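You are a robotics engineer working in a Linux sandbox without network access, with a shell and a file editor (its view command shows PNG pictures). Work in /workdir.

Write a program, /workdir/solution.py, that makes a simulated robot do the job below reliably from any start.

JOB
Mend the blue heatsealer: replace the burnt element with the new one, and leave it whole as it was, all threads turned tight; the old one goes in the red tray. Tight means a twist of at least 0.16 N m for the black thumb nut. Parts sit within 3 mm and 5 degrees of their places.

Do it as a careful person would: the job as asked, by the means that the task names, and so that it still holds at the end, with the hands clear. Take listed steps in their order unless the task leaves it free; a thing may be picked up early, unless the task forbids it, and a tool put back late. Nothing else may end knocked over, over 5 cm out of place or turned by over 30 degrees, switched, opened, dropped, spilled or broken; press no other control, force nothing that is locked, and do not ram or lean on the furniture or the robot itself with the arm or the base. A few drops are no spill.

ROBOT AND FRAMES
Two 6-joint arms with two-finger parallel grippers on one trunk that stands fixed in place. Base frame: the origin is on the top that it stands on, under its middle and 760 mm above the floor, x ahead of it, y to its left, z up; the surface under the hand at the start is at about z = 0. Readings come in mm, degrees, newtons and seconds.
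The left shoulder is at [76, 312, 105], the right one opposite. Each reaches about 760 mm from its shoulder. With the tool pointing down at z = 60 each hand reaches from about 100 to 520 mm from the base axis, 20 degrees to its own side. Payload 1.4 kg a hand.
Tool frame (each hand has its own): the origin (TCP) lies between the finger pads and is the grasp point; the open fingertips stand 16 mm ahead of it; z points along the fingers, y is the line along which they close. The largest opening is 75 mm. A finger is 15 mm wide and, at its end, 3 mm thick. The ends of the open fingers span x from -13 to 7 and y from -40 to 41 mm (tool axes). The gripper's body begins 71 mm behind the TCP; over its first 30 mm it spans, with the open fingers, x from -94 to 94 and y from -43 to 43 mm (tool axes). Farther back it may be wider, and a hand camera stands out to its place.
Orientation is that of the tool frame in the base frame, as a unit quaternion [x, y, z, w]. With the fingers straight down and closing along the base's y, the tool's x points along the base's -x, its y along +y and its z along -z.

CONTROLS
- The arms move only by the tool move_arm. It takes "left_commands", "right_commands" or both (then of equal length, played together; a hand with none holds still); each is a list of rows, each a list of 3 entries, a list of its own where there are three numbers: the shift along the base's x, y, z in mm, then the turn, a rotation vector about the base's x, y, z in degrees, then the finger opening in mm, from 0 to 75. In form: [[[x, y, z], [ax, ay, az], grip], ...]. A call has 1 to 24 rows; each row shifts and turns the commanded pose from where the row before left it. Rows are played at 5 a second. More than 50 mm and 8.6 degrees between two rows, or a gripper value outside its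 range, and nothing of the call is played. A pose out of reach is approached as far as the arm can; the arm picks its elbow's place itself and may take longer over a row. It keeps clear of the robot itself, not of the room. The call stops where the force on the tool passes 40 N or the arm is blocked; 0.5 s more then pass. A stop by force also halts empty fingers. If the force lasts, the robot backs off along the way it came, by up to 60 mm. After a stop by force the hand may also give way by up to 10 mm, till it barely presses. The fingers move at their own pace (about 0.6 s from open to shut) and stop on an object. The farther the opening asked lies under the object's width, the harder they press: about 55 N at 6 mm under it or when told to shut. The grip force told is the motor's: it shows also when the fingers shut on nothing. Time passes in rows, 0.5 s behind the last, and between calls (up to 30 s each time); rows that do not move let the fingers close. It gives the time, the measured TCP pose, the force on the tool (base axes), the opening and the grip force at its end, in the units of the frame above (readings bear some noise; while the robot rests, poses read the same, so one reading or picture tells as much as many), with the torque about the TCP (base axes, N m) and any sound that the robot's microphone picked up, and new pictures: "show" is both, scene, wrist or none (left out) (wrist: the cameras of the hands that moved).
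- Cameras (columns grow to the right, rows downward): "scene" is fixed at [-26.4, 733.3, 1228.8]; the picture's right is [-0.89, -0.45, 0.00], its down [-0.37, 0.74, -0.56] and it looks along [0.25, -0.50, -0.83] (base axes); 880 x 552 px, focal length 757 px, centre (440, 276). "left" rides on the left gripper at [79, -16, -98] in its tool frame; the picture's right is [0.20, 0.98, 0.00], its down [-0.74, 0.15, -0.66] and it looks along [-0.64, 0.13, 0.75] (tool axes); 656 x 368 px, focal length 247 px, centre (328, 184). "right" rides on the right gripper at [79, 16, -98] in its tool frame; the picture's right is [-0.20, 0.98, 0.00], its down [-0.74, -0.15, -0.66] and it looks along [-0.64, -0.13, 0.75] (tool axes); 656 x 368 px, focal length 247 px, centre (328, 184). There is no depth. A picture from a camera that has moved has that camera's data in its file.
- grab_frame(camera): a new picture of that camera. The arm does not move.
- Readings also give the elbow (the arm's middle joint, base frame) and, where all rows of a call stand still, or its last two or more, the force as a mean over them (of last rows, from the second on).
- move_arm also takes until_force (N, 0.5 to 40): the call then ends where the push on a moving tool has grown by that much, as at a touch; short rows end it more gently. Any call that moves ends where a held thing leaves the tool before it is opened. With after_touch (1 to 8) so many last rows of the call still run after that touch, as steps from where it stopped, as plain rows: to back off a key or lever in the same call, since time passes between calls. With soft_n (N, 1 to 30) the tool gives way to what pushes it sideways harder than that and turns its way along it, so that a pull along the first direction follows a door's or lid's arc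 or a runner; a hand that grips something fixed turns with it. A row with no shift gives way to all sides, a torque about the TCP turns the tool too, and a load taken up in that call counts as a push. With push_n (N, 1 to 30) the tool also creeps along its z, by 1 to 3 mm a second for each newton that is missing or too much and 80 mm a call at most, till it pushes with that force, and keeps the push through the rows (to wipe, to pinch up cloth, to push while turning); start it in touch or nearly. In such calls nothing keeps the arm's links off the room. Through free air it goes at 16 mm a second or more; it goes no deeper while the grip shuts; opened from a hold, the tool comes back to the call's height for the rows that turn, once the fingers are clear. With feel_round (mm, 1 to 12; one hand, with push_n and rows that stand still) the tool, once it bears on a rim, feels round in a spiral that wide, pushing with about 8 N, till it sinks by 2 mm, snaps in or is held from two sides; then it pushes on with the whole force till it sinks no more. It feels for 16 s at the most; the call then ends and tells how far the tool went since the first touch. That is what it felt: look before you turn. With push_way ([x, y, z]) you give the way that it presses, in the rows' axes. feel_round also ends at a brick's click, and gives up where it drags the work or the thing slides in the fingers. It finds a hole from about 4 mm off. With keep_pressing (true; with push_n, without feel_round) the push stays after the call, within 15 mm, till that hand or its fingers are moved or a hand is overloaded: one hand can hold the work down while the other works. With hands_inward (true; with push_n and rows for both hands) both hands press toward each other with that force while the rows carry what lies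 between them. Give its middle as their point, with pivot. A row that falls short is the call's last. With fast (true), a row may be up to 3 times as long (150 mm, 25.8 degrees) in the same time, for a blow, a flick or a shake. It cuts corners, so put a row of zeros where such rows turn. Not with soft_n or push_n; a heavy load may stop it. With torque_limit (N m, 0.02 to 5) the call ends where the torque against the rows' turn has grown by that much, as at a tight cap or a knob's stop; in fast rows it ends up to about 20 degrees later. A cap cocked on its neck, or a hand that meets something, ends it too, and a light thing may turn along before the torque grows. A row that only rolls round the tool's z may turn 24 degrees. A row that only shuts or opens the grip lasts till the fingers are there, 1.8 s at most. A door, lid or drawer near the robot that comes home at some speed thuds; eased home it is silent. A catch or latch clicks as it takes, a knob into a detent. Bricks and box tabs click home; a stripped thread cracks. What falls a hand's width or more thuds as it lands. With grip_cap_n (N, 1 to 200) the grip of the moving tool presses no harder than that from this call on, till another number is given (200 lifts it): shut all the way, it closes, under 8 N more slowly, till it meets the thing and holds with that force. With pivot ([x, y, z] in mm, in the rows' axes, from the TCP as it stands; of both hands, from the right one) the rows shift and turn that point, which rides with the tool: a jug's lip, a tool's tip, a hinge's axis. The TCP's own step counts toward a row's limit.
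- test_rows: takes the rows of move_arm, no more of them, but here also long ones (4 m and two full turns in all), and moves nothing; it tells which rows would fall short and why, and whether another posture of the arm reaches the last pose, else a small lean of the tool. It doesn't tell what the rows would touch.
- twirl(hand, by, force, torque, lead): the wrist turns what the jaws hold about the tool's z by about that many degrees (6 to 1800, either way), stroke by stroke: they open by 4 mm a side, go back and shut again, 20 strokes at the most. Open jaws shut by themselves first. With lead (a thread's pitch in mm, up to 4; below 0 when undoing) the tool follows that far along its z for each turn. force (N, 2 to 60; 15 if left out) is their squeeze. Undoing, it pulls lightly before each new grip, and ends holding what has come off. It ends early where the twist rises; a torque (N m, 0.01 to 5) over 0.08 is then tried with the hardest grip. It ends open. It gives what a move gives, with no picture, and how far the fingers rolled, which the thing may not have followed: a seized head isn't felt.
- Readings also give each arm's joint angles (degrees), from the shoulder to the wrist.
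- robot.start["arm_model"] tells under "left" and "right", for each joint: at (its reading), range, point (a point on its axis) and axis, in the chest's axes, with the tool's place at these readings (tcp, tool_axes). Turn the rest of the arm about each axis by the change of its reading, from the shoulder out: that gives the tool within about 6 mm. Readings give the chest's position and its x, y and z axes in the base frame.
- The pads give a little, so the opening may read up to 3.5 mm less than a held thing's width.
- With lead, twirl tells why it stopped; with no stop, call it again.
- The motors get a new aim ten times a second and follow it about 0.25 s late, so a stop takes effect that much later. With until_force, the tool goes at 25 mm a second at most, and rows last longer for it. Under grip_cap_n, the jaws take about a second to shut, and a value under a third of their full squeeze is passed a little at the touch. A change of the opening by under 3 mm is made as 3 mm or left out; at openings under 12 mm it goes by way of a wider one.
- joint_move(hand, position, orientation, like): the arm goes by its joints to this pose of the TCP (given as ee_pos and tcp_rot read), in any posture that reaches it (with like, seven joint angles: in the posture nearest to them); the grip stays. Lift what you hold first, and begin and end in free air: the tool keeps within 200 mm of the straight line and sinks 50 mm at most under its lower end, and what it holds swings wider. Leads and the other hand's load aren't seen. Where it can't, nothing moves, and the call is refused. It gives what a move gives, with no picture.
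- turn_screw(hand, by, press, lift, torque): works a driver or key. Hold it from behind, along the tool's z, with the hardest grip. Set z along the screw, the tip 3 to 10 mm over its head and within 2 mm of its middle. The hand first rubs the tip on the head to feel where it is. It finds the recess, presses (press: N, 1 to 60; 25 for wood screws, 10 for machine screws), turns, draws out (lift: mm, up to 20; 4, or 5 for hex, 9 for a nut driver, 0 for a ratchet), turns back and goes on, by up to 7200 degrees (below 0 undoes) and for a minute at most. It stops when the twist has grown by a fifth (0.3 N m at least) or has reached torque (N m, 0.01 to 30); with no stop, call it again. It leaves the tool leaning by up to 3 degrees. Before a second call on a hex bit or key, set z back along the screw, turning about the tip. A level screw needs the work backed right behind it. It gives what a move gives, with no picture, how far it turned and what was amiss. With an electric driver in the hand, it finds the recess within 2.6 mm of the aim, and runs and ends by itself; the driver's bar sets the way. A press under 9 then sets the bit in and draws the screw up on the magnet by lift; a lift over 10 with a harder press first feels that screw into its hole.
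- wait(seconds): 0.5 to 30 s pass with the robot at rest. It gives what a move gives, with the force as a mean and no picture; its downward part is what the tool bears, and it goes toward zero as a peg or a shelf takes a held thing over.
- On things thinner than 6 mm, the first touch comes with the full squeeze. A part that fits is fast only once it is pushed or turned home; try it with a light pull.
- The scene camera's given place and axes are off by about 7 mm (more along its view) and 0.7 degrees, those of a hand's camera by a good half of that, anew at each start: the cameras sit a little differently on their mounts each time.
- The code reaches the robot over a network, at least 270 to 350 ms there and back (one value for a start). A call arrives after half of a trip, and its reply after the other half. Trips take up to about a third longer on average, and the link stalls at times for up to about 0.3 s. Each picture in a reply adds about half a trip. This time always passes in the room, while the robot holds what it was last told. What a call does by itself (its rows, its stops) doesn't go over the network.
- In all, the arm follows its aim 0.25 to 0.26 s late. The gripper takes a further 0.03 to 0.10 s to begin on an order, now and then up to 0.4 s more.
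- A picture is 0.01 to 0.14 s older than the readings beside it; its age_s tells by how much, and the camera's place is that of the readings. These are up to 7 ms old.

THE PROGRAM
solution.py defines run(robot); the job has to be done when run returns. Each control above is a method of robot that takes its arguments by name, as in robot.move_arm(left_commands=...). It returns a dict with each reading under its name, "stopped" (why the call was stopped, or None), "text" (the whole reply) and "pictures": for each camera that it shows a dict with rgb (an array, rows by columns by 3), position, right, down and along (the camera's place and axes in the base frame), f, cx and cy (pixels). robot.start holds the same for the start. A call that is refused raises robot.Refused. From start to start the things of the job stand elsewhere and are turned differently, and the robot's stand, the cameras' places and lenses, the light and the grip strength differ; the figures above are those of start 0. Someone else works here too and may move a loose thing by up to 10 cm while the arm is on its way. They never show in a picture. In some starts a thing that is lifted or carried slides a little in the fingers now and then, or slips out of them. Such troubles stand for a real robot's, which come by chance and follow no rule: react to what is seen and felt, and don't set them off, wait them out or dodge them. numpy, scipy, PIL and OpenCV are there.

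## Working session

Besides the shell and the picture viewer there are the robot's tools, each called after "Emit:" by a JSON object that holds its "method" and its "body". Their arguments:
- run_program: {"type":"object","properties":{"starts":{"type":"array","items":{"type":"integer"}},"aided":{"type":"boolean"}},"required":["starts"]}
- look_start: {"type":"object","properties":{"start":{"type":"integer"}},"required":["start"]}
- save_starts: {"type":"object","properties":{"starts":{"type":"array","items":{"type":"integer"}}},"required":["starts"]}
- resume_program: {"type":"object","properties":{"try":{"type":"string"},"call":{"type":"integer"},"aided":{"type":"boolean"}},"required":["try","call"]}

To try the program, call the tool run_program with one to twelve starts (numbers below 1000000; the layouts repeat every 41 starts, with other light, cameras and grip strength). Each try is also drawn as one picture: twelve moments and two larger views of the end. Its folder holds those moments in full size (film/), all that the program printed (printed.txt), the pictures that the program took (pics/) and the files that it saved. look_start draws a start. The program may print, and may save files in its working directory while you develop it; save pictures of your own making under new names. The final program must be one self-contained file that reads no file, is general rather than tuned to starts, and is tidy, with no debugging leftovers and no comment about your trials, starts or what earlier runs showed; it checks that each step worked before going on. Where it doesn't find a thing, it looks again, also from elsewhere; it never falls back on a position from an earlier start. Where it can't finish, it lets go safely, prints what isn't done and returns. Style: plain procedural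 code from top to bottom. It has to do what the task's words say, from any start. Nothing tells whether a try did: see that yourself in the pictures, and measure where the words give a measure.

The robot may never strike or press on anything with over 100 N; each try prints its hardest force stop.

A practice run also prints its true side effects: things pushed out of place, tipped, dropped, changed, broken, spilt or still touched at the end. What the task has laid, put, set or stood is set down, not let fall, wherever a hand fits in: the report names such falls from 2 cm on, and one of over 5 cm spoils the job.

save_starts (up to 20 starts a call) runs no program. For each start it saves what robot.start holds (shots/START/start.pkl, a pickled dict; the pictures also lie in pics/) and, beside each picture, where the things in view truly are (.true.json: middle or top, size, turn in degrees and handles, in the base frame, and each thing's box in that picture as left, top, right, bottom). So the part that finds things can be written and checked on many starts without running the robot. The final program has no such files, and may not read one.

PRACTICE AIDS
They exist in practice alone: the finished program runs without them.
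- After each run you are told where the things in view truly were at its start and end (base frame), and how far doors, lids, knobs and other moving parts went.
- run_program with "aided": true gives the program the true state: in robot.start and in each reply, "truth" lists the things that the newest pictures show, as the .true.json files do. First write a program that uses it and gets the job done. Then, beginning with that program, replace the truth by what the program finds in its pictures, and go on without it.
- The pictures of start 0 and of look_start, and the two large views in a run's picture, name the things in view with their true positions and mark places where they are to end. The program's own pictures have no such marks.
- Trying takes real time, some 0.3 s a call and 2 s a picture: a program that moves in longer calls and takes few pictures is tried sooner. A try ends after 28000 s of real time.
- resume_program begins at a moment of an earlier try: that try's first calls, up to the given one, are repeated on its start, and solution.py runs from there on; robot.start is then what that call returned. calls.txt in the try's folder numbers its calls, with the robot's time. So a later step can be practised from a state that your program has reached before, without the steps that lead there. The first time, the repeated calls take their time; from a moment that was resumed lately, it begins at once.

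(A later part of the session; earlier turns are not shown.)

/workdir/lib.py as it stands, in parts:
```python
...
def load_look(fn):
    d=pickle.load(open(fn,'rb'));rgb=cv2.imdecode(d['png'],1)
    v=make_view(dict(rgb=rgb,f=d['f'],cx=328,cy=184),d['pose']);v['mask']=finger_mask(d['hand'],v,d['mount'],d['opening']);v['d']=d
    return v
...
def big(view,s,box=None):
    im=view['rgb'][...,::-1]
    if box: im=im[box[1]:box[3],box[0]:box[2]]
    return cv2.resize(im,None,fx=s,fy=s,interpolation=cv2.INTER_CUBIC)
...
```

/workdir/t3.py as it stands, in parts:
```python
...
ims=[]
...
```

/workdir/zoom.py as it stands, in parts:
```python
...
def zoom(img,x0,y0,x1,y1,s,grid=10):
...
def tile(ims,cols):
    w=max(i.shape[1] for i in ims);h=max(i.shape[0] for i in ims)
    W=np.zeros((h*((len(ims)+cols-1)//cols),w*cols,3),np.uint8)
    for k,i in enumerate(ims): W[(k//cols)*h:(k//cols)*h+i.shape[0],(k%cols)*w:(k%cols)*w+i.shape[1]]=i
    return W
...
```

```bash
cd /workdir && cat src/e_plan.py src/e_see.py src/f_nut.py dev.py main.py lib.py build.sh mont.py zoom.py
```

```text
# ---------------------------------------------------------------- keeping clear

RAISED_ARM = pose((169.6, 0, 72), rot(-EY * 58))
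LEAFLET_SIDE = pose((0, -85, 0), rot(EX * 30))
OBSTACLES = [(np.eye(4), box(161, 41, 0, 80, 28)), (np.eye(4), box(18, 31, 0, 102, 172)),
             (np.eye(4), box(14, 10, 15, 48, -95, 48)), (RAISED_ARM, box(151, 19, -12, 12, 151)),
             (RAISED_ARM, box(93, 6, 0, 23, 179)), (RAISED_ARM, box(45, 26, -31, -12, 272)),
             (LEAFLET_SIDE, box(400, 100, 0, 320, -100, -100))]
FIXTURES = [(np.eye(4), box(2000, 2000, -500, 0)), (np.eye(4), box(120, 55, 0, 1500, -65))]


def hand_balls(hand, opening):
    """Balls (x, y, z, radius) in the tool frame that cover the gripper and its camera."""
    half = opening / 2
    balls = [(x, s * (half + y), z, r) for s in (-1, 1) for x, y, z, r in
             ((0, 2, 9, 7), (-3, 5, -10, 12), (-12, 9, -32, 17), (-36, 10, -46, 17), (-5, 12, -62, 17),
              (-42, 12, -64, 17), (-78, 12, -66, 16))]
    balls += [(x, y, -85, 17) for x in (-80, -44, -8) for y in (-29, 0, 29)]
    balls += [(-44, 0, z, 31) for z in (-115, -145, -175)] + [(25, 8, -100, 10), (55, 13, -103, 10), (86, 17, -106, 19)]
    return np.array(balls, float) * (1, 1 if hand == "right" else -1, 1, 1)


def arm_balls(arm, Q):
    """Centres and radii of balls that cover the arm, for each row of joints in Q."""
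    weights = sum((seen["basis"][:, :12].T @ seen["weight"] for seen in arm["seen"]), np.zeros(12))
    T, links = twist(weights[6:] * FOOT_ERROR, arm["foot"]) @ pose(arm["chest"]), []
    for axis, point, turns in zip(arm["axes"], arm["points"], (Q + JOINT_ERROR * weights[:6] - arm["zero"]).T):
        step = np.tile(np.eye(4), (len(Q), 1, 1))
        step[:, :3, :3] = Rotation.from_rotvec(np.outer(turns, axis), degrees=True).as_matrix()
        step[:, :3, 3] = point - step[:, :3, :3] @ point
        T = T @ step
        links.append(T)
    _, shoulder, elbow, wrist, motor, roll = arm["points"]
    bend = elbow + 60 * rot(-76 * arm["axes"][2]) @ unit(wrist - elbow)
    outward = arm["axes"][4] * np.sign((motor - roll) @ arm["axes"][4])
    hand = hand_balls(arm["hand"], arm["opening"])
    covers = ((1, np.linspace(shoulder, elbow, 4)[2:], [36, 50]),
              (2, np.linspace(bend, wrist, 8), [42] + [33] * 6 + [42]),
              (3, [motor, motor + 35 * outward], [34, 34]),
              (5, apply(arm["tool"], hand[:, :3]), hand[:, 3]))
    centres = [np.einsum("mij,nj->mni", links[link][:, :3], np.c_[points, np.ones(len(points))]) for link, points, _ in covers]
    return np.concatenate(centres, 1).astype(np.float32), np.concatenate([radii for _, _, radii in covers])


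def clearances(arm, Q):
    """For each row of joints, the room between each ball of the arm and the nearest obstacle."""
    centres, radii = arm_balls(arm, Q)
    other = world["arms"]["left" if arm["hand"] == "right" else "right"]
    far, sizes = arm_balls(other, other["q"][None])
    room = (cdist(centres.reshape(-1, 3), far[0]) - sizes).min(1).reshape(len(Q), -1)
    for T, (_, low, high) in FIXTURES + [(world["poses"]["sealer"] @ T, solid) for T, solid in OBSTACLES]:
        beyond = np.abs(apply(inv(T), centres) - (low + high) / 2) - (high - low) / 2
        room = np.minimum(room, np.linalg.norm(np.maximum(beyond, 0), axis=2) + np.minimum(beyond.max(2), 0))
    return room - radii


def path_costs(arm, knots, count):
    """Cost and least room of paths through joint knots: short and roomy is cheap."""
    share = (np.arange(count)[:, None] + 0.5) / count
    ways = np.diff(knots, axis=1)
    room = clearances(arm, (knots[:, :-1, None] + ways[:, :, None] * share).reshape(-1, 6))
    room = room.reshape(*ways.shape[:2], count, -1)
    lengths = np.linalg.norm(ways * (6, 6, 5, 3, 3, 2), axis=2)
    crowding = np.exp(-np.maximum(room, -30) / 7).sum(3).mean(2)
    return (lengths * (1 + 15 * crowding) + 0.002 * lengths ** 2).sum(1), room.min((1, 2, 3))


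def plan(arm, goal):
    """Joint stops that lead to the goal with room to spare."""
    straight = np.linspace(arm["q"], goal, 5)
    ends = clearances(arm, straight[[0, -1]]).min()
    if path_costs(arm, straight[None], 16)[1][0] >= min(ends - 1, 30):
        return [goal]
    rng, found = np.random.default_rng(0), []
    for attempt in range(6):
        best = straight[None]
        for scatter in np.geomspace(18 + 4 * attempt, 1.5, 12):
            knots = best[rng.integers(len(best), size=100)]
            shifts = rng.normal(size=(100, 3, 6)) * 0.6 + rng.normal(size=(100, 1, 6)) * 0.8
            knots[:, 1:-1] += scatter * shifts * (1, 1, 1, 1, 0.5, 2) * (rng.random((100, 1, 6)) < 0.6)
            knots[:, 1:-1] = np.clip(knots[:, 1:-1], arm["range"][:, 0] + 3, arm["range"][:, 1] - 3)
            knots[:, 1:-1, 4] = np.clip(knots[:, 1:-1, 4], 50, 130)
            knots = np.r_[best, knots]
            best = knots[np.argsort(path_costs(arm, knots, 7)[0])[:6]]
        cost, room = path_costs(arm, best[:1], 40)
        if room[0] >= min(ends - 2, 12):
            found.append((cost[0], best[0]))
            if len(found) == 2 or room[0] >= min(ends - 1, 25):
                break
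    if not found:
        raise Trouble("the %s arm finds no free way" % arm["hand"])
    return list(min(found, key=lambda one: one[0])[1][1:])


def travel(arm, T, **options):
    if drive(arm, plan(arm, reach(arm, T)), **options)["stopped"]:
        raise Trouble("the %s arm was stopped on its way" % arm["hand"])


def items_of(names):
    return [(SHAPES[name], world["poses"][name]) for name in names]


def sight_sealer(arm, view):
    """Match the sealer with what is fitted to it, and correct the arm's error and the view by that."""
    tool, unsure = true_pose(arm), doubt(arm)
    spread = np.minimum(1.2 * unsure + np.repeat([1.0, 0.3], 3), np.repeat([12, 3], 3))
    found = fit(view, items_of(["sealer"] + world["fitted"]), tool[:3, 3], spread, tries=1 + int(spread[:3].max() / 3))
    if found["share"] > 0.65 and found["count"] > 60:
        learn(arm, inv(found["move"]) @ tool, found["cov"])
        view["pose"] = true_pose(arm) @ arm["mount"]
    return found


def fit_part(view, name, T, spread, centre=ORIGIN, others=(), tries=1):
    """Match a part near pose T; spread and centre are in its own axes."""
    local = dict(view, pose=inv(T) @ view["pose"])
    found = fit(local, [(SHAPES[name], np.eye(4))], np.array(centre, float), spread,
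                [(form, inv(T) @ at) for form, at in items_of(others)], tries)
    return dict(found, pose=T @ found["move"])


def sight(arm):
    view = look(arm)
    view["sealer"] = sight_sealer(arm, view)
    return view


NUT_PITCH, NUT_GRIP, THREAD_LEAD, THREAD_TURNS = 10.0, 23.5, 0.8, 6.0


def nut_hand(base, heading):
    """The hand's pose round a nut whose underside is at base."""
    return hand_pose(base + EZ * NUT_GRIP, heading, NUT_PITCH)


def stroke_span(arm, base):
    """The widest span of headings through which the hand can turn a nut, up to half a turn."""
    offset = base - arm["foot"]
    headings = np.degrees(np.arctan2(offset[1], offset[0])) + np.arange(-110, 111, 10)
    spans, run = [], []
    for heading in headings:
        stops = [joints_for(arm, raised(nut_hand(base, heading), lift), 3) for lift in (0, 22)]
        roomy = all(q is not None for q in stops) and clearances(arm, np.array(stops))[:, 26:].min() > 11
        run = run + [heading] if roomy else []
        spans += [(run[-19:][0], heading)] if run else []
    low, high = max(spans, key=lambda span: span[1] - span[0] - abs(sum(span) / 2 - headings[11]) / 100, default=(0, 0))
    if high - low < 40:
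        raise Trouble("the %s hand has no room to turn the nut" % arm["hand"])
    return low, high


def swing(arm, base, start, end, grip, turn=20.0, **options):
    """Set the grip, then swing the hand about the nut's axis from one heading to the other."""
    headings = np.linspace(start, end, int(np.ceil(abs(end - start) / turn)) + 1)[1:]
    stops = [arm["q"]] + [reach(arm, nut_hand(base, heading)) for heading in headings]
    return send(arm, [arm["command"]] + lead(arm, stops, arm["command"], 100, 25), grip, fast=True, **options)


def undo_nut(arm, name):
    base = world["poses"][name][:3, 3].copy()
    low, high = stroke_span(arm, base)
    travel(arm, raised(nut_hand(base, (low + high) / 2), 45), grip=34)
    sight(arm)
    go(arm, raised(nut_hand(base, (low + high) / 2), 22))
    sight(arm)
    for start, end in (((low + high) / 2, high), (high, low)):
        swing(arm, base + 22 * EZ, start, end, 34, 12)
        sight(arm)
    go(arm, nut_hand(base, low))
    sight(arm)
    world["fitted"].remove(name)
    turns, rise = 0.0, EZ * THREAD_LEAD * (high - low) / 360
    while turns < THREAD_TURNS + 3:
        settle(arm, nut_hand(base, low), 1.8, 1.5)
        swing(arm, base + rise / 2, low, high, 14)
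        turns, base = turns + (high - low) / 360, base + rise
        NOTE(arm, 'turn %.1f' % turns, nut_hand(base, high))
        if turns > THREAD_TURNS:
            before = true_pose(arm)[2, 3]
            go(arm, raised(nut_hand(base, high), 6), free=False)
            if true_pose(arm)[2, 3] > before + 3:
                arm["held"] = name, inv(nut_hand(base, high)) @ flat(*base)
                return go(arm, raised(nut_hand(base, high), 25))
            go(arm, nut_hand(base, high), free=False)
        swing(arm, base, high, low, 34)
        NOTE(arm, 'back', nut_hand(base, low))
    raise Trouble("the %s does not come off" % name)



# ======== development only
import pickle, time, os
np.set_printoptions(suppress=True, precision=2, linewidth=170)
DEV={'n':0,'calls':0,'log':[]}
def truth(robot,name):
    return [x for x in robot.start['truth'] if x['name']==name]
def overlay(view,items,others=(),tag=''):
    z=cv2.resize(view['rgb'][...,::-1],None,fx=2,fy=2,interpolation=cv2.INTER_CUBIC)
    for k,it in enumerate(items):
        P,n=visible_edges(view,[it],[i for i in items if i is not it]+list(others))
        for p in project(view,P): cv2.circle(z,tuple(((p+.5)*2).astype(int)),1,[(0,255,0),(0,0,255),(255,255,0),(255,0,255)][k%4],-1)
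    cv2.putText(z,tag,(5,725),0,.6,(0,255,255),2)
    return z
_look=look
def look(arm):
    v=_look(arm);DEV['n']+=1;v['n']=DEV['n']
    os.makedirs('looks',exist_ok=True)
    pickle.dump(dict(png=cv2.imencode('.png',v['rgb'])[1],pose=v['pose'],f=v['f'],hand=arm['hand'],mount=arm['mount'],opening=arm['opening'],q=arm['q'],play=arm['play'],read=chain(arm,arm['q'])[0],
       poses=dict(world['poses']),fitted=list(world['fitted']),held=arm['held'],call=DEV['calls']),open('looks/%03d.pkl'%v['n'],'wb'))
    return v
class Counter:
    def __init__(s,robot): s.r=robot;s.start=robot.start;s.Refused=robot.Refused
    def __getattr__(s,k):
        f=getattr(s.r,k)
        def g(*a,**kw):
            DEV['calls']+=1;r=f(*a,**kw);DEV['last']=r
            x=[l for l in r['text'].split('\n') if not l.startswith(('left_','right_','time:','chest ','left joints','right joints')) and l.strip() and 'pictur' not in l]
            if x and k=='move_arm': print('   [call %d: %s]'%(DEV['calls'],' | '.join(x)[:400]))
            return r
        return g
def checkpoint(name):
    print('== checkpoint',name,'call',DEV['calls'],'look',DEV['n'],'t',DEV['last'].get('time'))
    pickle.dump(({k:v for k,v in world.items() if k!='robot'},{k:DEV[k] for k in('n','calls')}),open('ck_%s.pkl'%name,'wb'))
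def restore(robot,fn):
    w,d=pickle.load(open(fn,'rb'));world.clear();world.update(w,robot=robot);DEV.update(d)
def tr(name=None):
    return [(x['name'],x.get('centre'),x.get('yaw',x.get('turn'))) for x in DEV['last'].get('truth',[]) if name is None or name in x['name']]
def NOTE(arm,tag,T=None):
    print('  %s t=%.0f'%(tag,DEV['last']['time']),'' if T is None else gap(true_pose(arm),T).round(1),'F',arm['force'],'M',arm['torque'][2],'o',arm['opening'])
_ss=sight_sealer
def sight_sealer(arm,view):
    d=doubt(arm);f=_ss(arm,view);print('  look %d %s doubt %.1f %.2f'%(view.get('n',0),arm['hand'],d[:3].max(),d[3:].max()),f['twist'].round(1),'share %.2f n %d'%(f['share'],f['count']));return f
def xt(name):
    return [(t['centre'],t['yaw'],t.get('tilt')) for t in DEV['last'].get('truth',[]) if t['name']==name]
def lower(arm,T,depth=3):
    go(arm,raised(T,8));go(arm,raised(T,2),pace=4)
    go(arm,raised(T,-depth),pace=3,free=False);NOTE(arm,'down',T)
G={'frame':(18.5,48,'clamp frame'),'cover':(20,17,'brown element cover'),'burnt element':(18.3,12,'burnt element'),'new element':(18.3,12,'element')}
def run(robot):
    robot=Counter(robot);restore(robot,'/workdir/runs/012_start8/ck_nuts.pkl');R=world['arms']['right'];L=world['arms']['left'];S=world['poses']['sealer'];P=world['poses']
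    for hd in (0,-50,50):
      for z in (25,100):
        out=[]
        for r in (150,190,230):
            T=hand_pose((60+r*np.cos(.5),-300+r*np.sin(.5),z),29+hd,10);g=gap(T,chain(R,R['command'])[0])
            t=robot.test_rows(right_commands=[[g[:3].tolist(),g[3:].tolist(),40]])['text'];out.append(t[:160])
        print(hd,z,out)
    def tour(poses):
        for T in poses: travel(R,T);sight(R)
    def take(name):
        z,w,tn=G[name];H=hand_pose((-45,0,z),0,20);T=P[name]@H
        travel(R,raised(T,30),grip=w+16);sight(R);go(R,raised(T,10));sight(R);go(R,T,pace=5);settle(R,T,.8,.8);sight(R)
        set_grip(R,max(w-12,0));print(name,'opening',R['opening'],R['squeeze'],xt(tn))
        if name in world['fitted']: world['fitted'].remove(name)
        R['held']=name,inv(true_pose(R))@P[name]
        go(R,raised(T,8),pace=4,free=False);NOTE(R,'lift',raised(T,8));sight(R);print(xt(tn))
        go(R,raised(T,26),pace=8);NOTE(R,'lift',raised(T,26));sight(R);print(xt(tn))
        return H
    def put(name,H,goal,via):
        z,w,tn=G[name]
        go(R,*[v@H for v in via],raised(goal,20)@H);sight(R);print(xt(tn));lower(R,goal@H);set_grip(R,w+16);P[name]=goal;R['held']=None
        go(R,raised(goal,30)@H);sight(R);print(xt(tn))
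    views=[S@hand_pose((-100,0,125),0,10),S@hand_pose((-90,20,115),-70,0),S@hand_pose((-30,10,115),-50,15)]
    go(R,raised(true_pose(R),70))
    tour(views[:2])
    H=take('frame');put('frame',H,S@flat(95,150,0),[S@flat(30,100,88)]);go(R,S@hand_pose((0,130,120),0,15));sight(R)
    tour(views[:2])
    H=take('cover');put('cover',H,S@flat(10,85,0),[S@flat(10,85,84)]);go(R,S@hand_pose((-40,90,120),0,15));sight(R)
    tour(views[:2])
    t=truth(robot,'red tray');t=t[0]['centre'] if t else (390,-370)
    H=take('burnt element');put('burnt element',H,flat(390,-370,4,0),[S@flat(-100,30,90,-30),S@flat(-200,10,90,-60),flat(390,-370,60,0)]);go(R,hand_pose((310,-350,130),0,10));sight(R)
    tour(views+[S@hand_pose((-60,0,105),0,20)])
    P['new element']=flat(210,-230,14,90)
    tour([S@hand_pose((-170,140,130),0,10),S@hand_pose((-170,150,70),-70,10)])
    H=take('new element')
    go(R,S@flat(-120,120,86)@H);sight(R)
    go(R,S@flat(0,0,86)@H);sight(R);print(xt('element'))
    checkpoint('new')
import glob,pickle,json,os,sys
for _f in sorted(glob.glob('/workdir/src/*.py')): exec(compile(open(_f).read(),_f,'exec'))
np.set_printoptions(suppress=True, precision=2, linewidth=170)
from zoom import zoom,tile
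def start(n): return pickle.load(open('/workdir/shots/%d/start.pkl'%n,'rb'))
def true_things(n): return json.load(open(glob.glob('/workdir/shots/%d/pics/*scene.true.json'%n)[0]))['things']
def sealer_of(n):
    c=[t for t in true_things(n) if t['name']=='blue heatsealer'][0]['centre'];return flat(c[0]+6,c[1]-116,0,90)
def cam_pose(p): return pose(p['position'],Rotation.from_matrix(np.array([p['right'],p['down'],p['along']]).T).as_matrix())
def load_look(fn):
    d=pickle.load(open(fn,'rb'));rgb=cv2.imdecode(d['png'],1)
    v=make_view(dict(rgb=rgb,f=d['f'],cx=328,cy=184),d['pose']);v['mask']=finger_mask(d['hand'],v,d['mount'],d['opening']);v['d']=d
    return v
def wire(img,view,T,lo,hi,s=1,col=(0,255,0),off=(0,0)):
    import itertools
    C=np.array(list(itertools.product(*zip(lo,hi))),float)
    for i in range(8):
        for j in range(i):
            if bin(i^j).count('1')==1:
                P=apply(T,np.linspace(C[i],C[j],12));ok=(P-view['pose'][:3,3])@view['pose'][:3,2]>10
                u=((project(view,P[ok])+.5-off)*s*8).astype(np.int32)
                if len(u)>1: cv2.polylines(img,[u],False,col,1,cv2.LINE_AA,3)
def dots(img,view,items,others=(),s=1,off=(0,0)):
    for k,it in enumerate(items):
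        P,n=visible_edges(view,[it],[i for i in items if i is not it]+list(others))
        for p in project(view,P): cv2.circle(img,tuple(((p+.5-off)*s).astype(int)),1,[(0,255,0),(0,0,255),(255,255,0),(255,0,255)][k%4],-1)
def big(view,s,box=None):
    im=view['rgb'][...,::-1]
    if box: im=im[box[1]:box[3],box[0]:box[2]]
    return cv2.resize(im,None,fx=s,fy=s,interpolation=cv2.INTER_CUBIC)
ALL=['sealer','burnt element','cover','frame','end nut','hinge nut']
def items_at(S,names=ALL): return [(SHAPES[n],S@SEATS.get(n,np.eye(4))) for n in names]
cat src/*.py dev.py main.py > solution.py
import sys
from PIL import Image, ImageDraw
def mont(files,out,cols=2,scale=1,crop=None):
    ims=[Image.open(f).convert('RGB') for f in files]
    if crop: ims=[i.crop(crop) for i in ims]
    ims=[i.resize((int(i.width*scale),int(i.height*scale)),Image.LANCZOS) for i in ims]
    w=max(i.width for i in ims);h=max(i.height for i in ims)
    W=Image.new('RGB',(w*cols,h*((len(ims)+cols-1)//cols)))
    for k,i in enumerate(ims):
        ImageDraw.Draw(i).text((3,3),files[k].split('/')[-1],fill=(0,255,0))
        W.paste(i,((k%cols)*w,(k//cols)*h))
    W.save(out)
if __name__=='__main__':
    a=sys.argv[1:]
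    cols=int(a[0]);scale=float(a[1]);crop=None
    a=a[2:]
    if ',' in a[0] and not a[0].endswith('png'): crop=tuple(map(int,a[0].split(',')));a=a[1:]
    mont(a,'v/a.png',cols,scale,crop)
import sys,cv2,numpy as np
def zoom(img,x0,y0,x1,y1,s,grid=10):
    c=cv2.resize(img[y0:y1,x0:x1],None,fx=s,fy=s,interpolation=cv2.INTER_CUBIC)
    if grid:
        for x in range((x0//grid+1)*grid,x1,grid):
            X=int((x-x0)*s); cv2.line(c,(X,0),(X,6),(0,255,0),1)
            if x%(2*grid)==0: cv2.putText(c,str(x),(X-12,18),0,0.4,(0,255,0),1)
        for y in range((y0//grid+1)*grid,y1,grid):
            Y=int((y-y0)*s); cv2.line(c,(0,Y),(6,Y),(0,255,0),1)
            if y%(2*grid)==0: cv2.putText(c,str(y),(8,Y+4),0,0.4,(0,255,0),1)
    return c
def tile(ims,cols):
    w=max(i.shape[1] for i in ims);h=max(i.shape[0] for i in ims)
    W=np.zeros((h*((len(ims)+cols-1)//cols),w*cols,3),np.uint8)
    for k,i in enumerate(ims): W[(k//cols)*h:(k//cols)*h+i.shape[0],(k%cols)*w:(k%cols)*w+i.shape[1]]=i
    return W
if __name__=='__main__':
    a=sys.argv[1:];cols=int(a[0]);s=float(a[1]);ims=[]
    for t in a[2:]:
        f,b=t.split(':');ims.append(zoom(cv2.imread(f),*map(int,b.split(',')),s))
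    cv2.imwrite('v/a.png',tile(ims,cols))
```

```bash
cd /workdir && cat > vl.py <<'EOF'
from lib import *
import sys
# usage: vl.py run cols scale n1 n2 ...
run=sys.argv[1];cols=int(sys.argv[2]);s=float(sys.argv[3]);ims=[]
for n in sys.argv[4:]:
    v=load_look(glob.glob('runs/%s*'%run)[0]+'/looks/%03d.pkl'%int(n));im=big(v,s).copy();cv2.putText(im,n,(5,20),0,.7,(0,255,0),2);ims.append(im)
cv2.imwrite('v/a.png',tile(ims,cols))
EOF
python vl.py 013 3 1 19 20 22 24 26 27 28 29 30 32 36 38; cp v/a.png v/b.png; python vl.py 013 3 1 39 40 42 46 47 48 49 50 51 52 53 54; cp v/a.png v/c.png;  python vl.py 013 2 1.4 55 57 58 59 60 61
```

```text
(no output)
```

View /workdir/v/b.png

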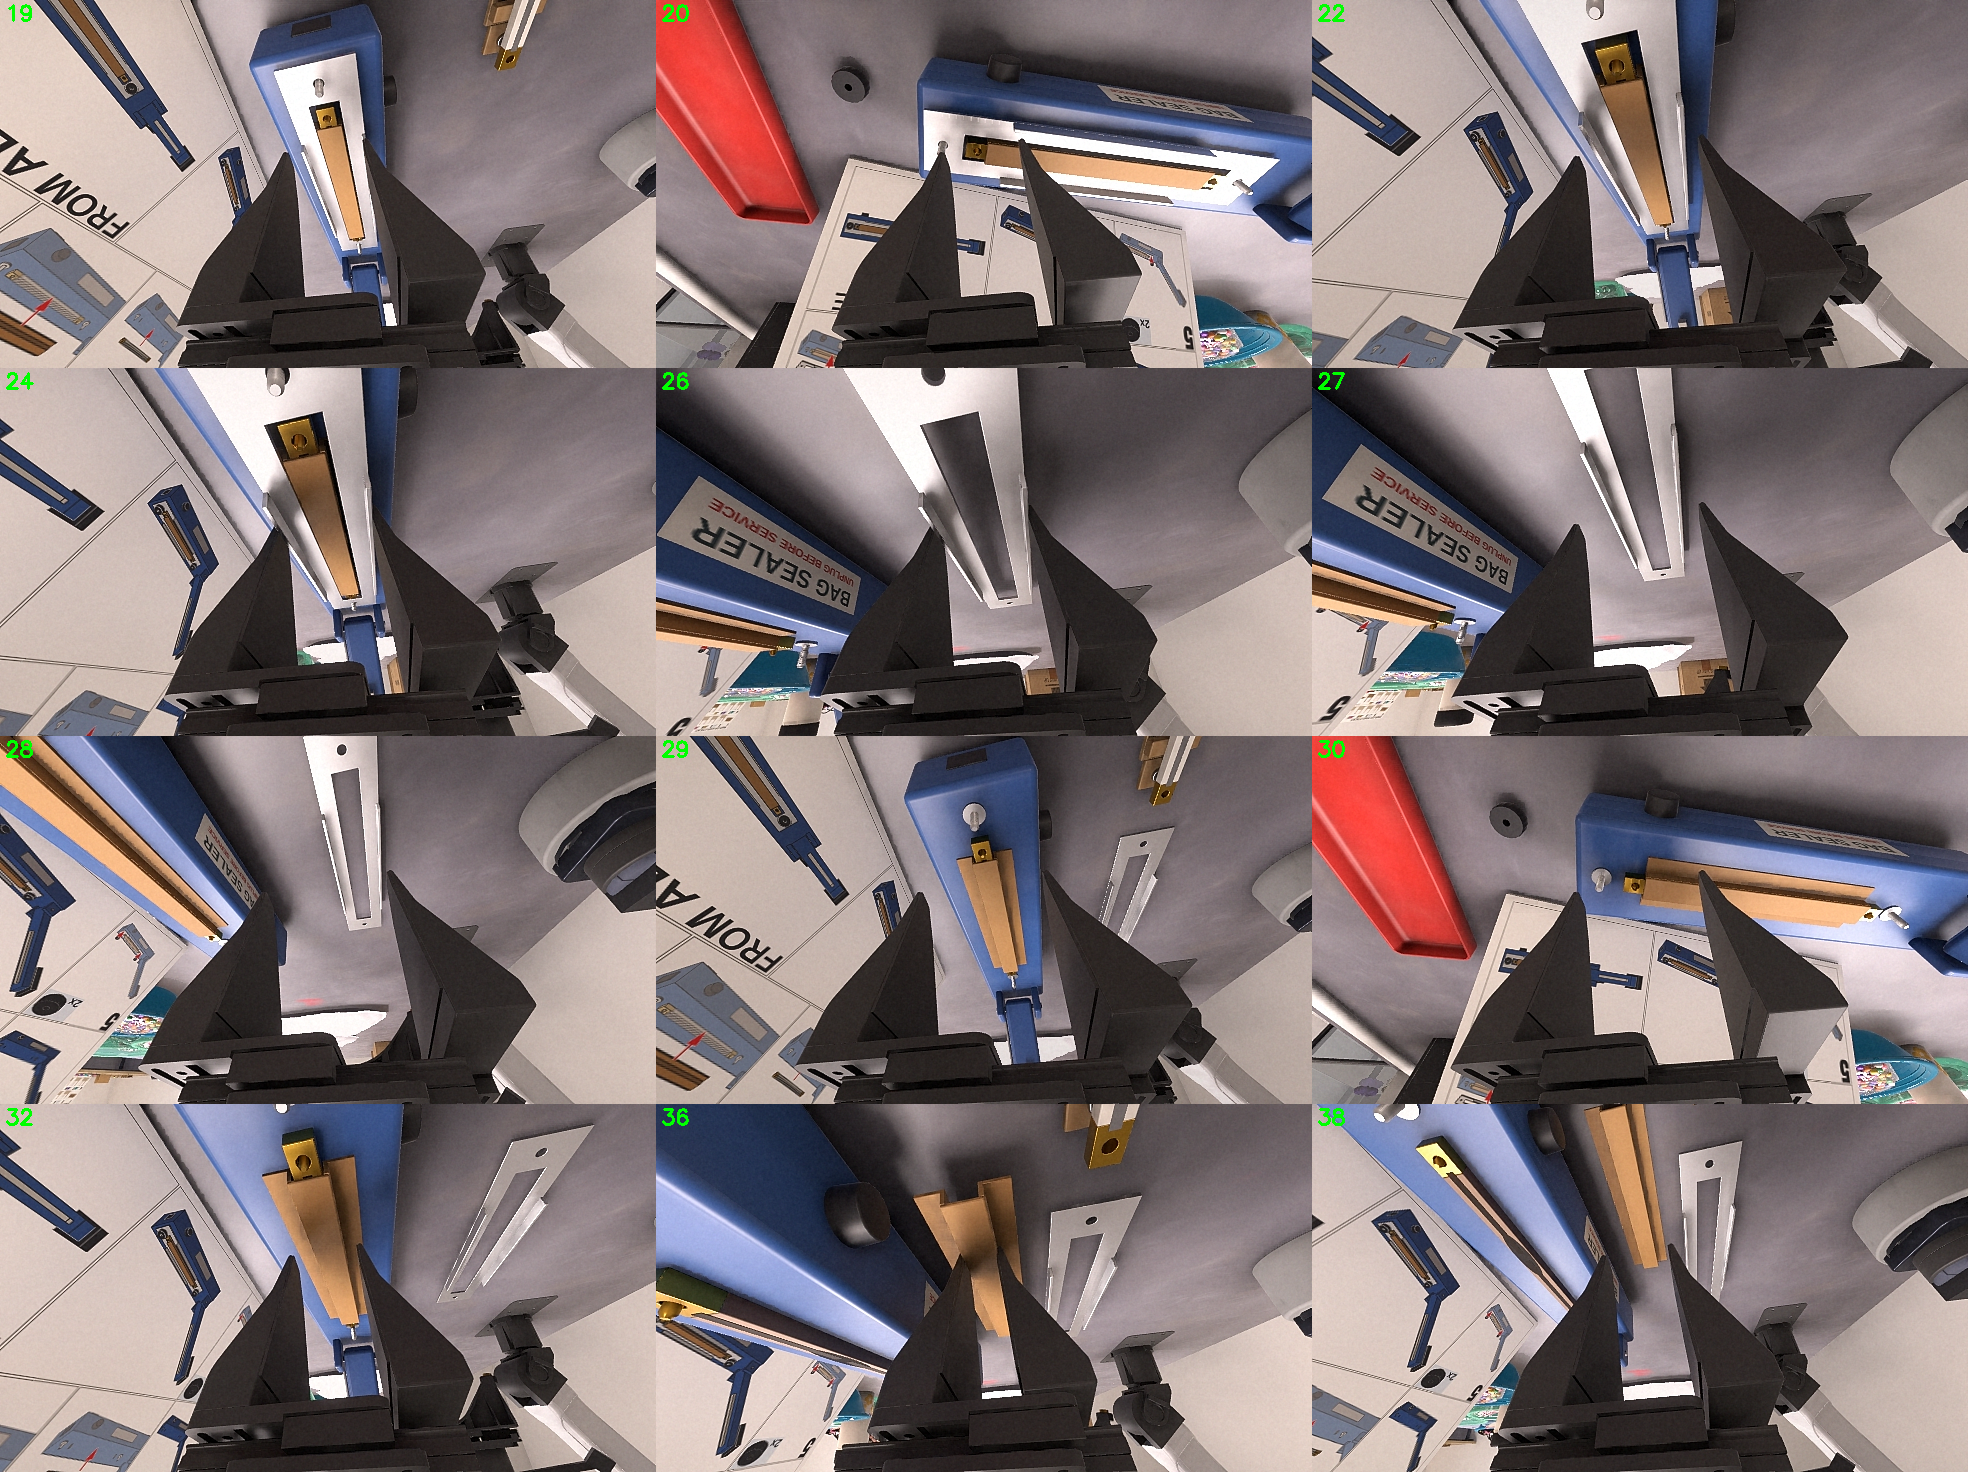

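View /workdir/v/c.png

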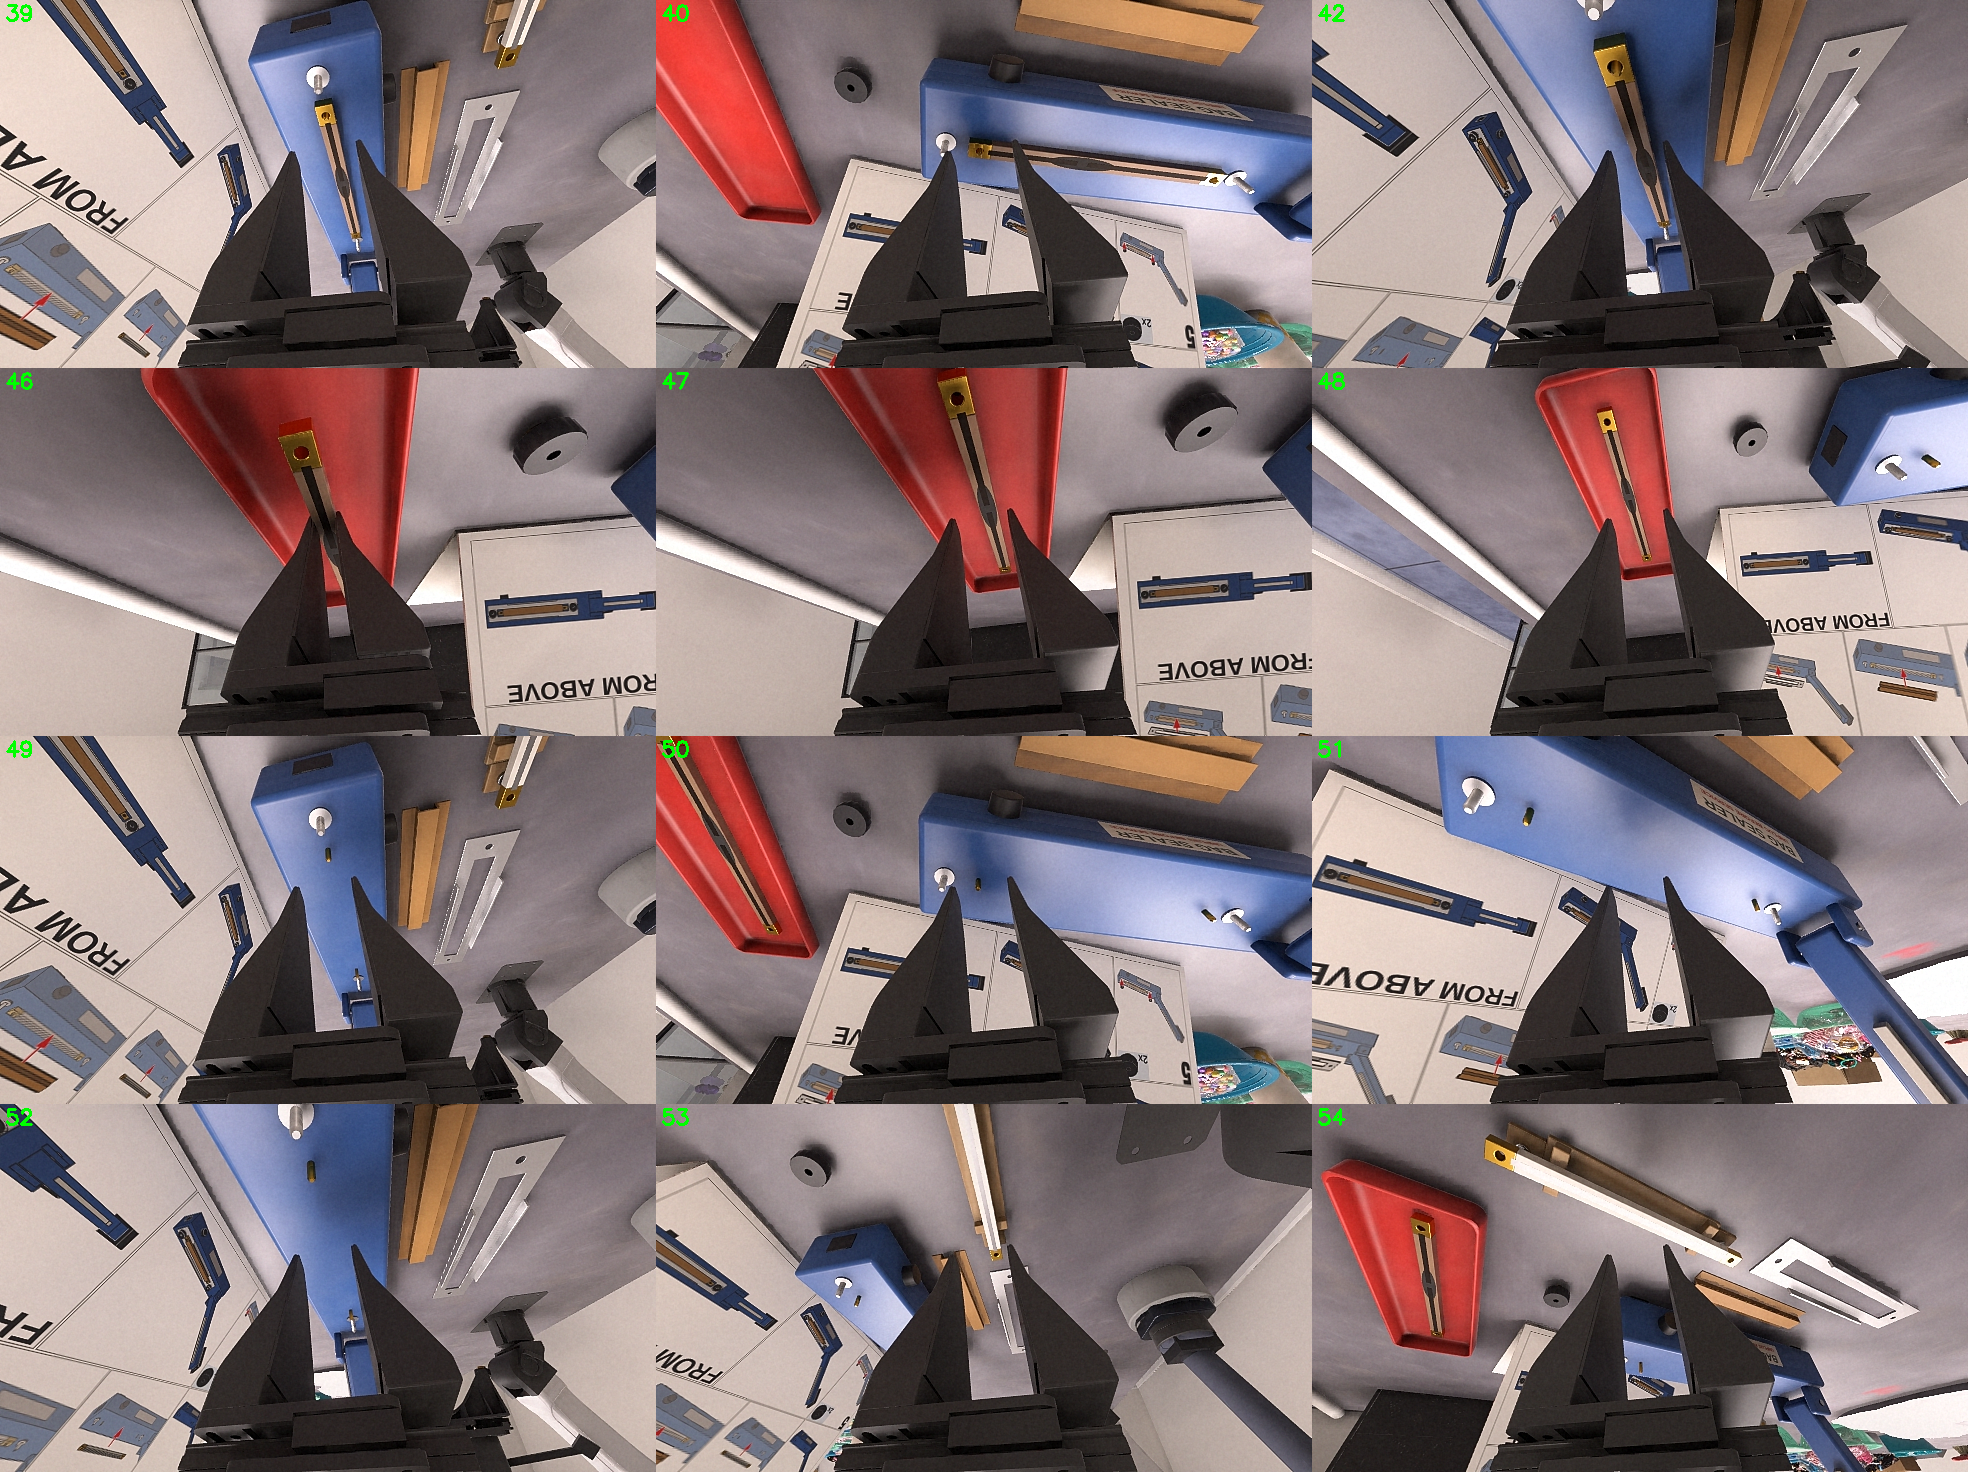

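View /workdir/v/a.png

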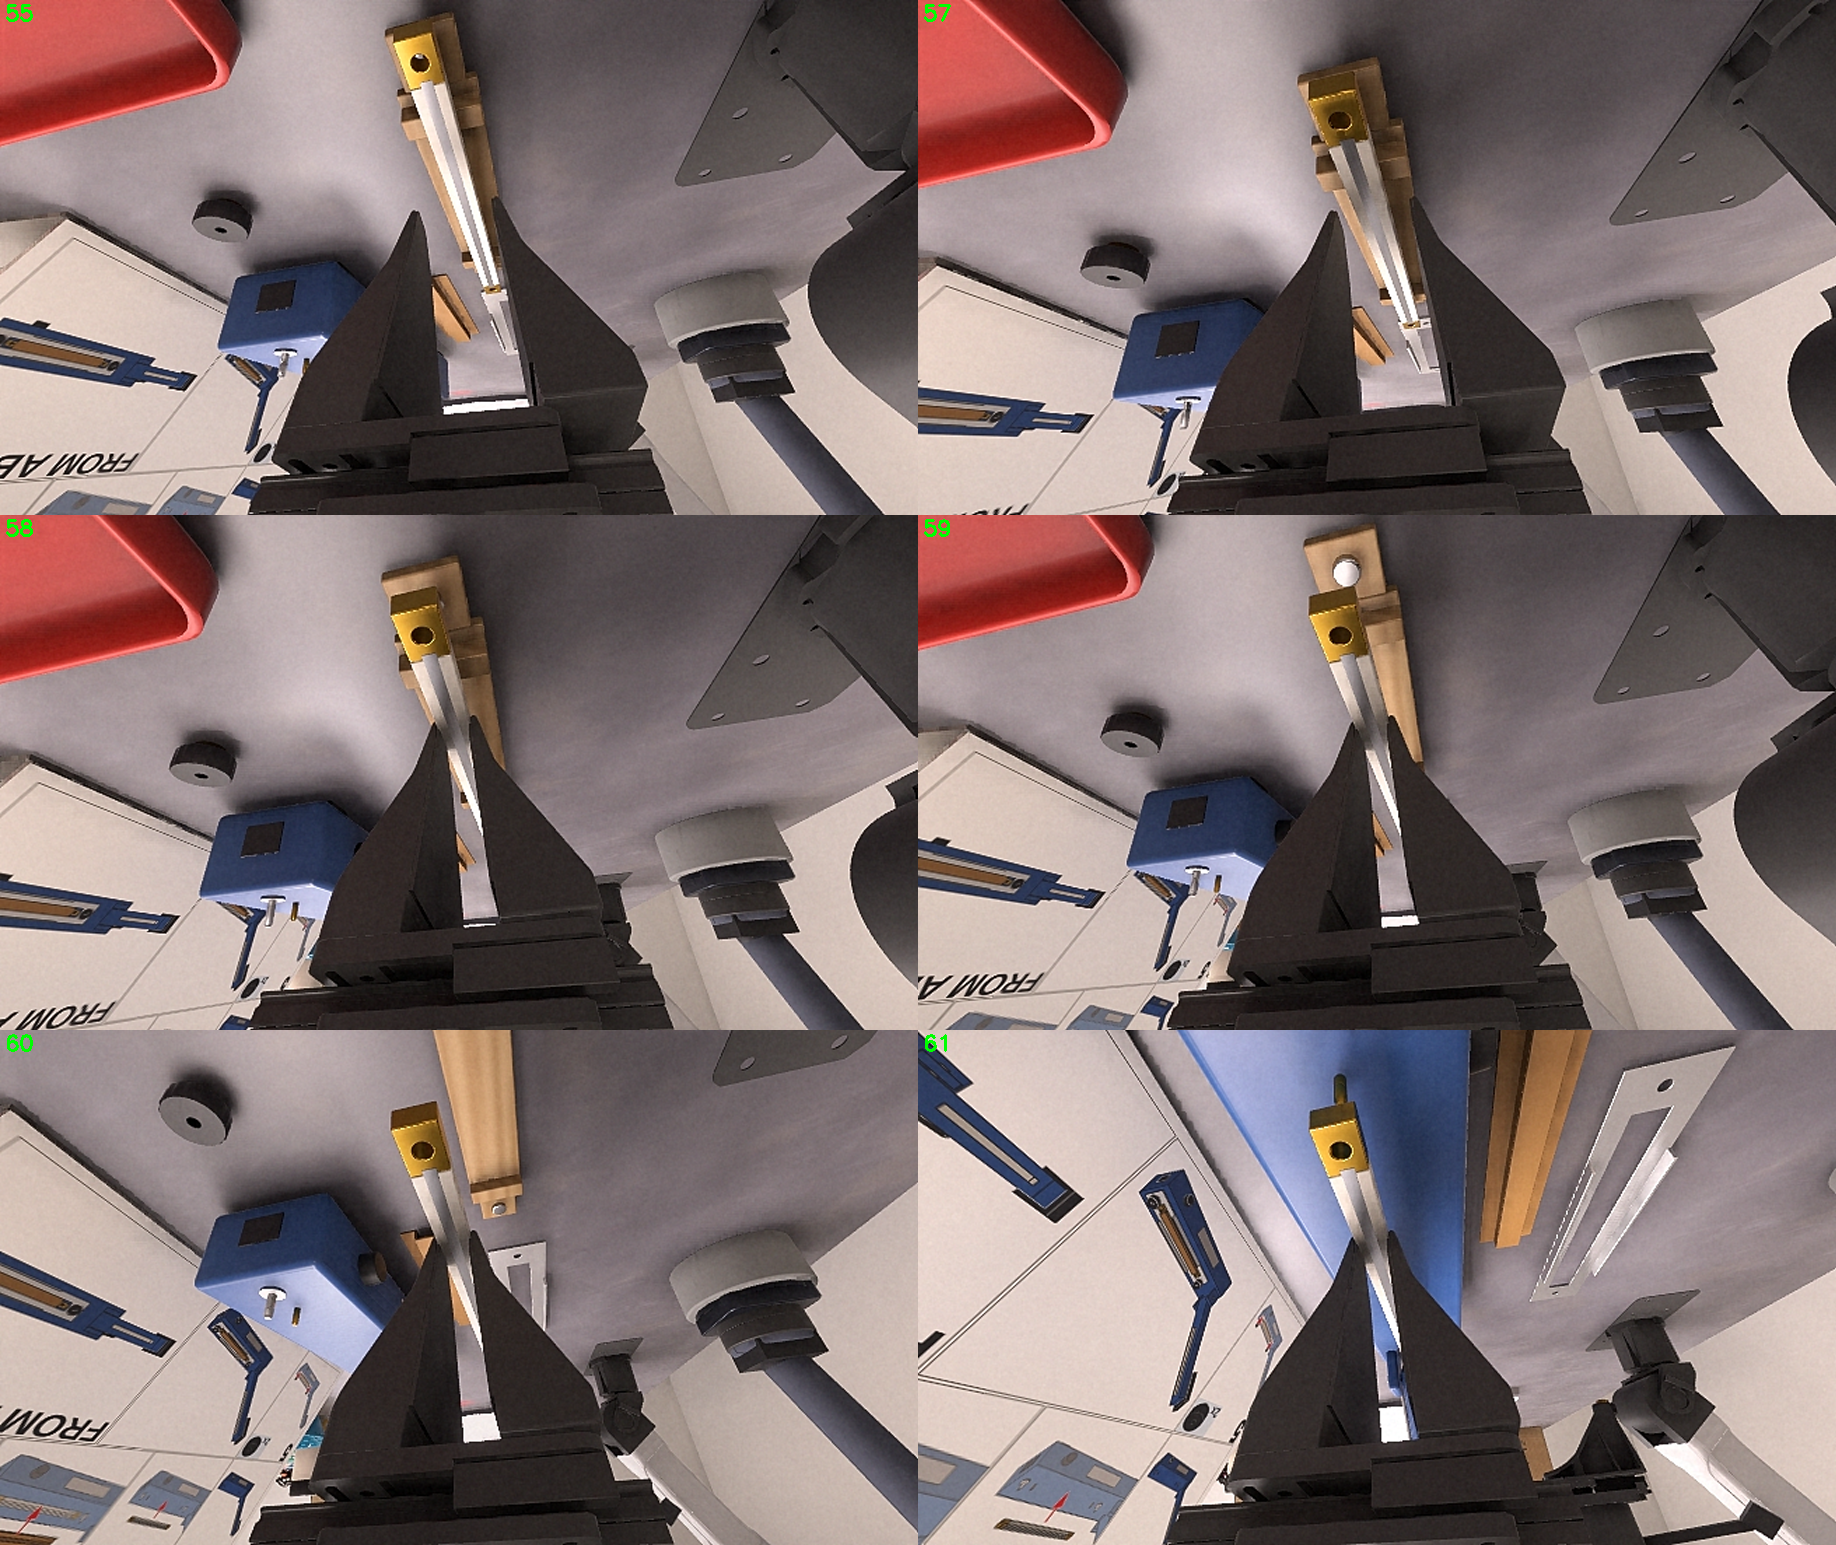

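```bash
cd /workdir && cat t3.py | head -50; cat > vz.py <<'EOF'
from lib import *
import sys
# usage: vz.py cols scale run:n:x0,y0,x1,y1 ...
cols=int(sys.argv[1]);s=float(sys.argv[2]);ims=[]
for a in sys.argv[3:]:
    run,n,b=a.split(':')
    v=load_look(glob.glob('runs/%s*'%run)[0]+'/looks/%03d.pkl'%int(n));ims.append(zoom(v['rgb'][...,::-1].copy(),*map(int,b.split(',')),s))
cv2.imwrite('v/a.png',tile(ims,cols))
EOF
python vz.py 3 7 013:51:130,30,220,100 013:52:260,0,350,85 013:50:530,155,620,210 013:51:420,150,510,200 013:60:175,170,265,225 013:22:255,0,345,90 013:26:240,0,330,70 013:61:265,25,355,110 013:32:255,15,365,90
```

```text
from lib import *
V=pickle.load(open('V.pkl','rb'))
def rbox(lo,hi,r,step=8):
    lo=np.array(lo,float)+r;hi=np.array(hi,float)-r;E=[];I=np.eye(3)
    for a in range(3):
        b,c=(a+1)%3,(a+2)%3
        for sb in(-1,1):
            for sc in(-1,1):
                p=lo.copy();p[b]=hi[b] if sb>0 else lo[b];p[c]=hi[c] if sc>0 else lo[c];q=p.copy();q[a]=hi[a]
                n=24 if a==0 else 5
                t=(np.arange(n)[:,None]+.5)/n
                E.append(np.c_[p+(q-p)*t,np.tile(np.r_[I[a],sb*I[b],sc*I[c],r],(n,1))])
    return shape(E,[('box',lo-r*.7,hi+r*.7)])
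P=dict(ang=60,hx=172,L=290,w=18,t=12,p0=55,p1=250,pw=5,pt=20,h0=190,h1=305,hw=22,ht=34)
def items(P):
    H=pose((P['hx'],0,72),rot(-EY*P['ang']))
    return [(rbox((25,-P['w'],-P['t']),(P['L'],P['w'],P['t']),4),H),(rbox((P['p0'],-P['pw'],P['t']),(P['p1'],P['pw'],P['pt']),1.5),H),(rbox((P['h0'],-P['hw'],-P['ht']),(P['h1'],P['hw'],-P['t']),7),H)]
from scipy.ndimage import map_coordinates
def score(P,blur):
    it=items(P);s=0;c=0
    for v in V:
        try: pts,n=visible_edges(v,it)
        except Exception: continue
        if len(pts)<5: continue
        u=project(v,pts);way=np.round(np.arctan2(n[:,1],n[:,0])*8/np.pi).astype(int)%8
        s+=map_coordinates(edge_maps(v,blur),[way,u[:,1],u[:,0]],order=1).sum();c+=len(pts)
    return s/c
for blur,st in((3,3),(2,2),(1.2,1),(.8,.5)):
    best=score(P,blur)
    for it in range(6):
        ch=0
        for k in list(P)+['both']:
            for d in(st,-st):
                while 1:
                    Q=dict(P)
                    if k=='both': Q['ang']+=d*.2;Q['hx']+=d*.6
                    else: Q[k]+=d*(.3 if k=='ang' else 1)
                    s=score(Q,blur)
                    if s>best: best,P,ch=s,Q,1
                    else: break
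        if not ch: break
    print(best,{k:round(x,1) for k,x in P.items()})
ims=[]
for v in V[:6]+V[-3:]:
    u=project(v,np.array([[230.,0,170]]))[0];x0=int(np.clip(u[0]-150,0,v['rgb'].shape[1]-300));y0=int(np.clip(u[1]-120,0,v['rgb'].shape[0]-240))
    im=big(v,2,(x0,y0,x0+300,y0+240))
    for f,H in items(P):
        _,lo,hi=f['solids'][0];wire(im,v,H,lo,hi,2,off=(x0,y0))
    wire(im,v,np.eye(4),(155,-30,60),(189,30,88),2,(0,0,255),off=(x0,y0))
    ims.append(im)
```

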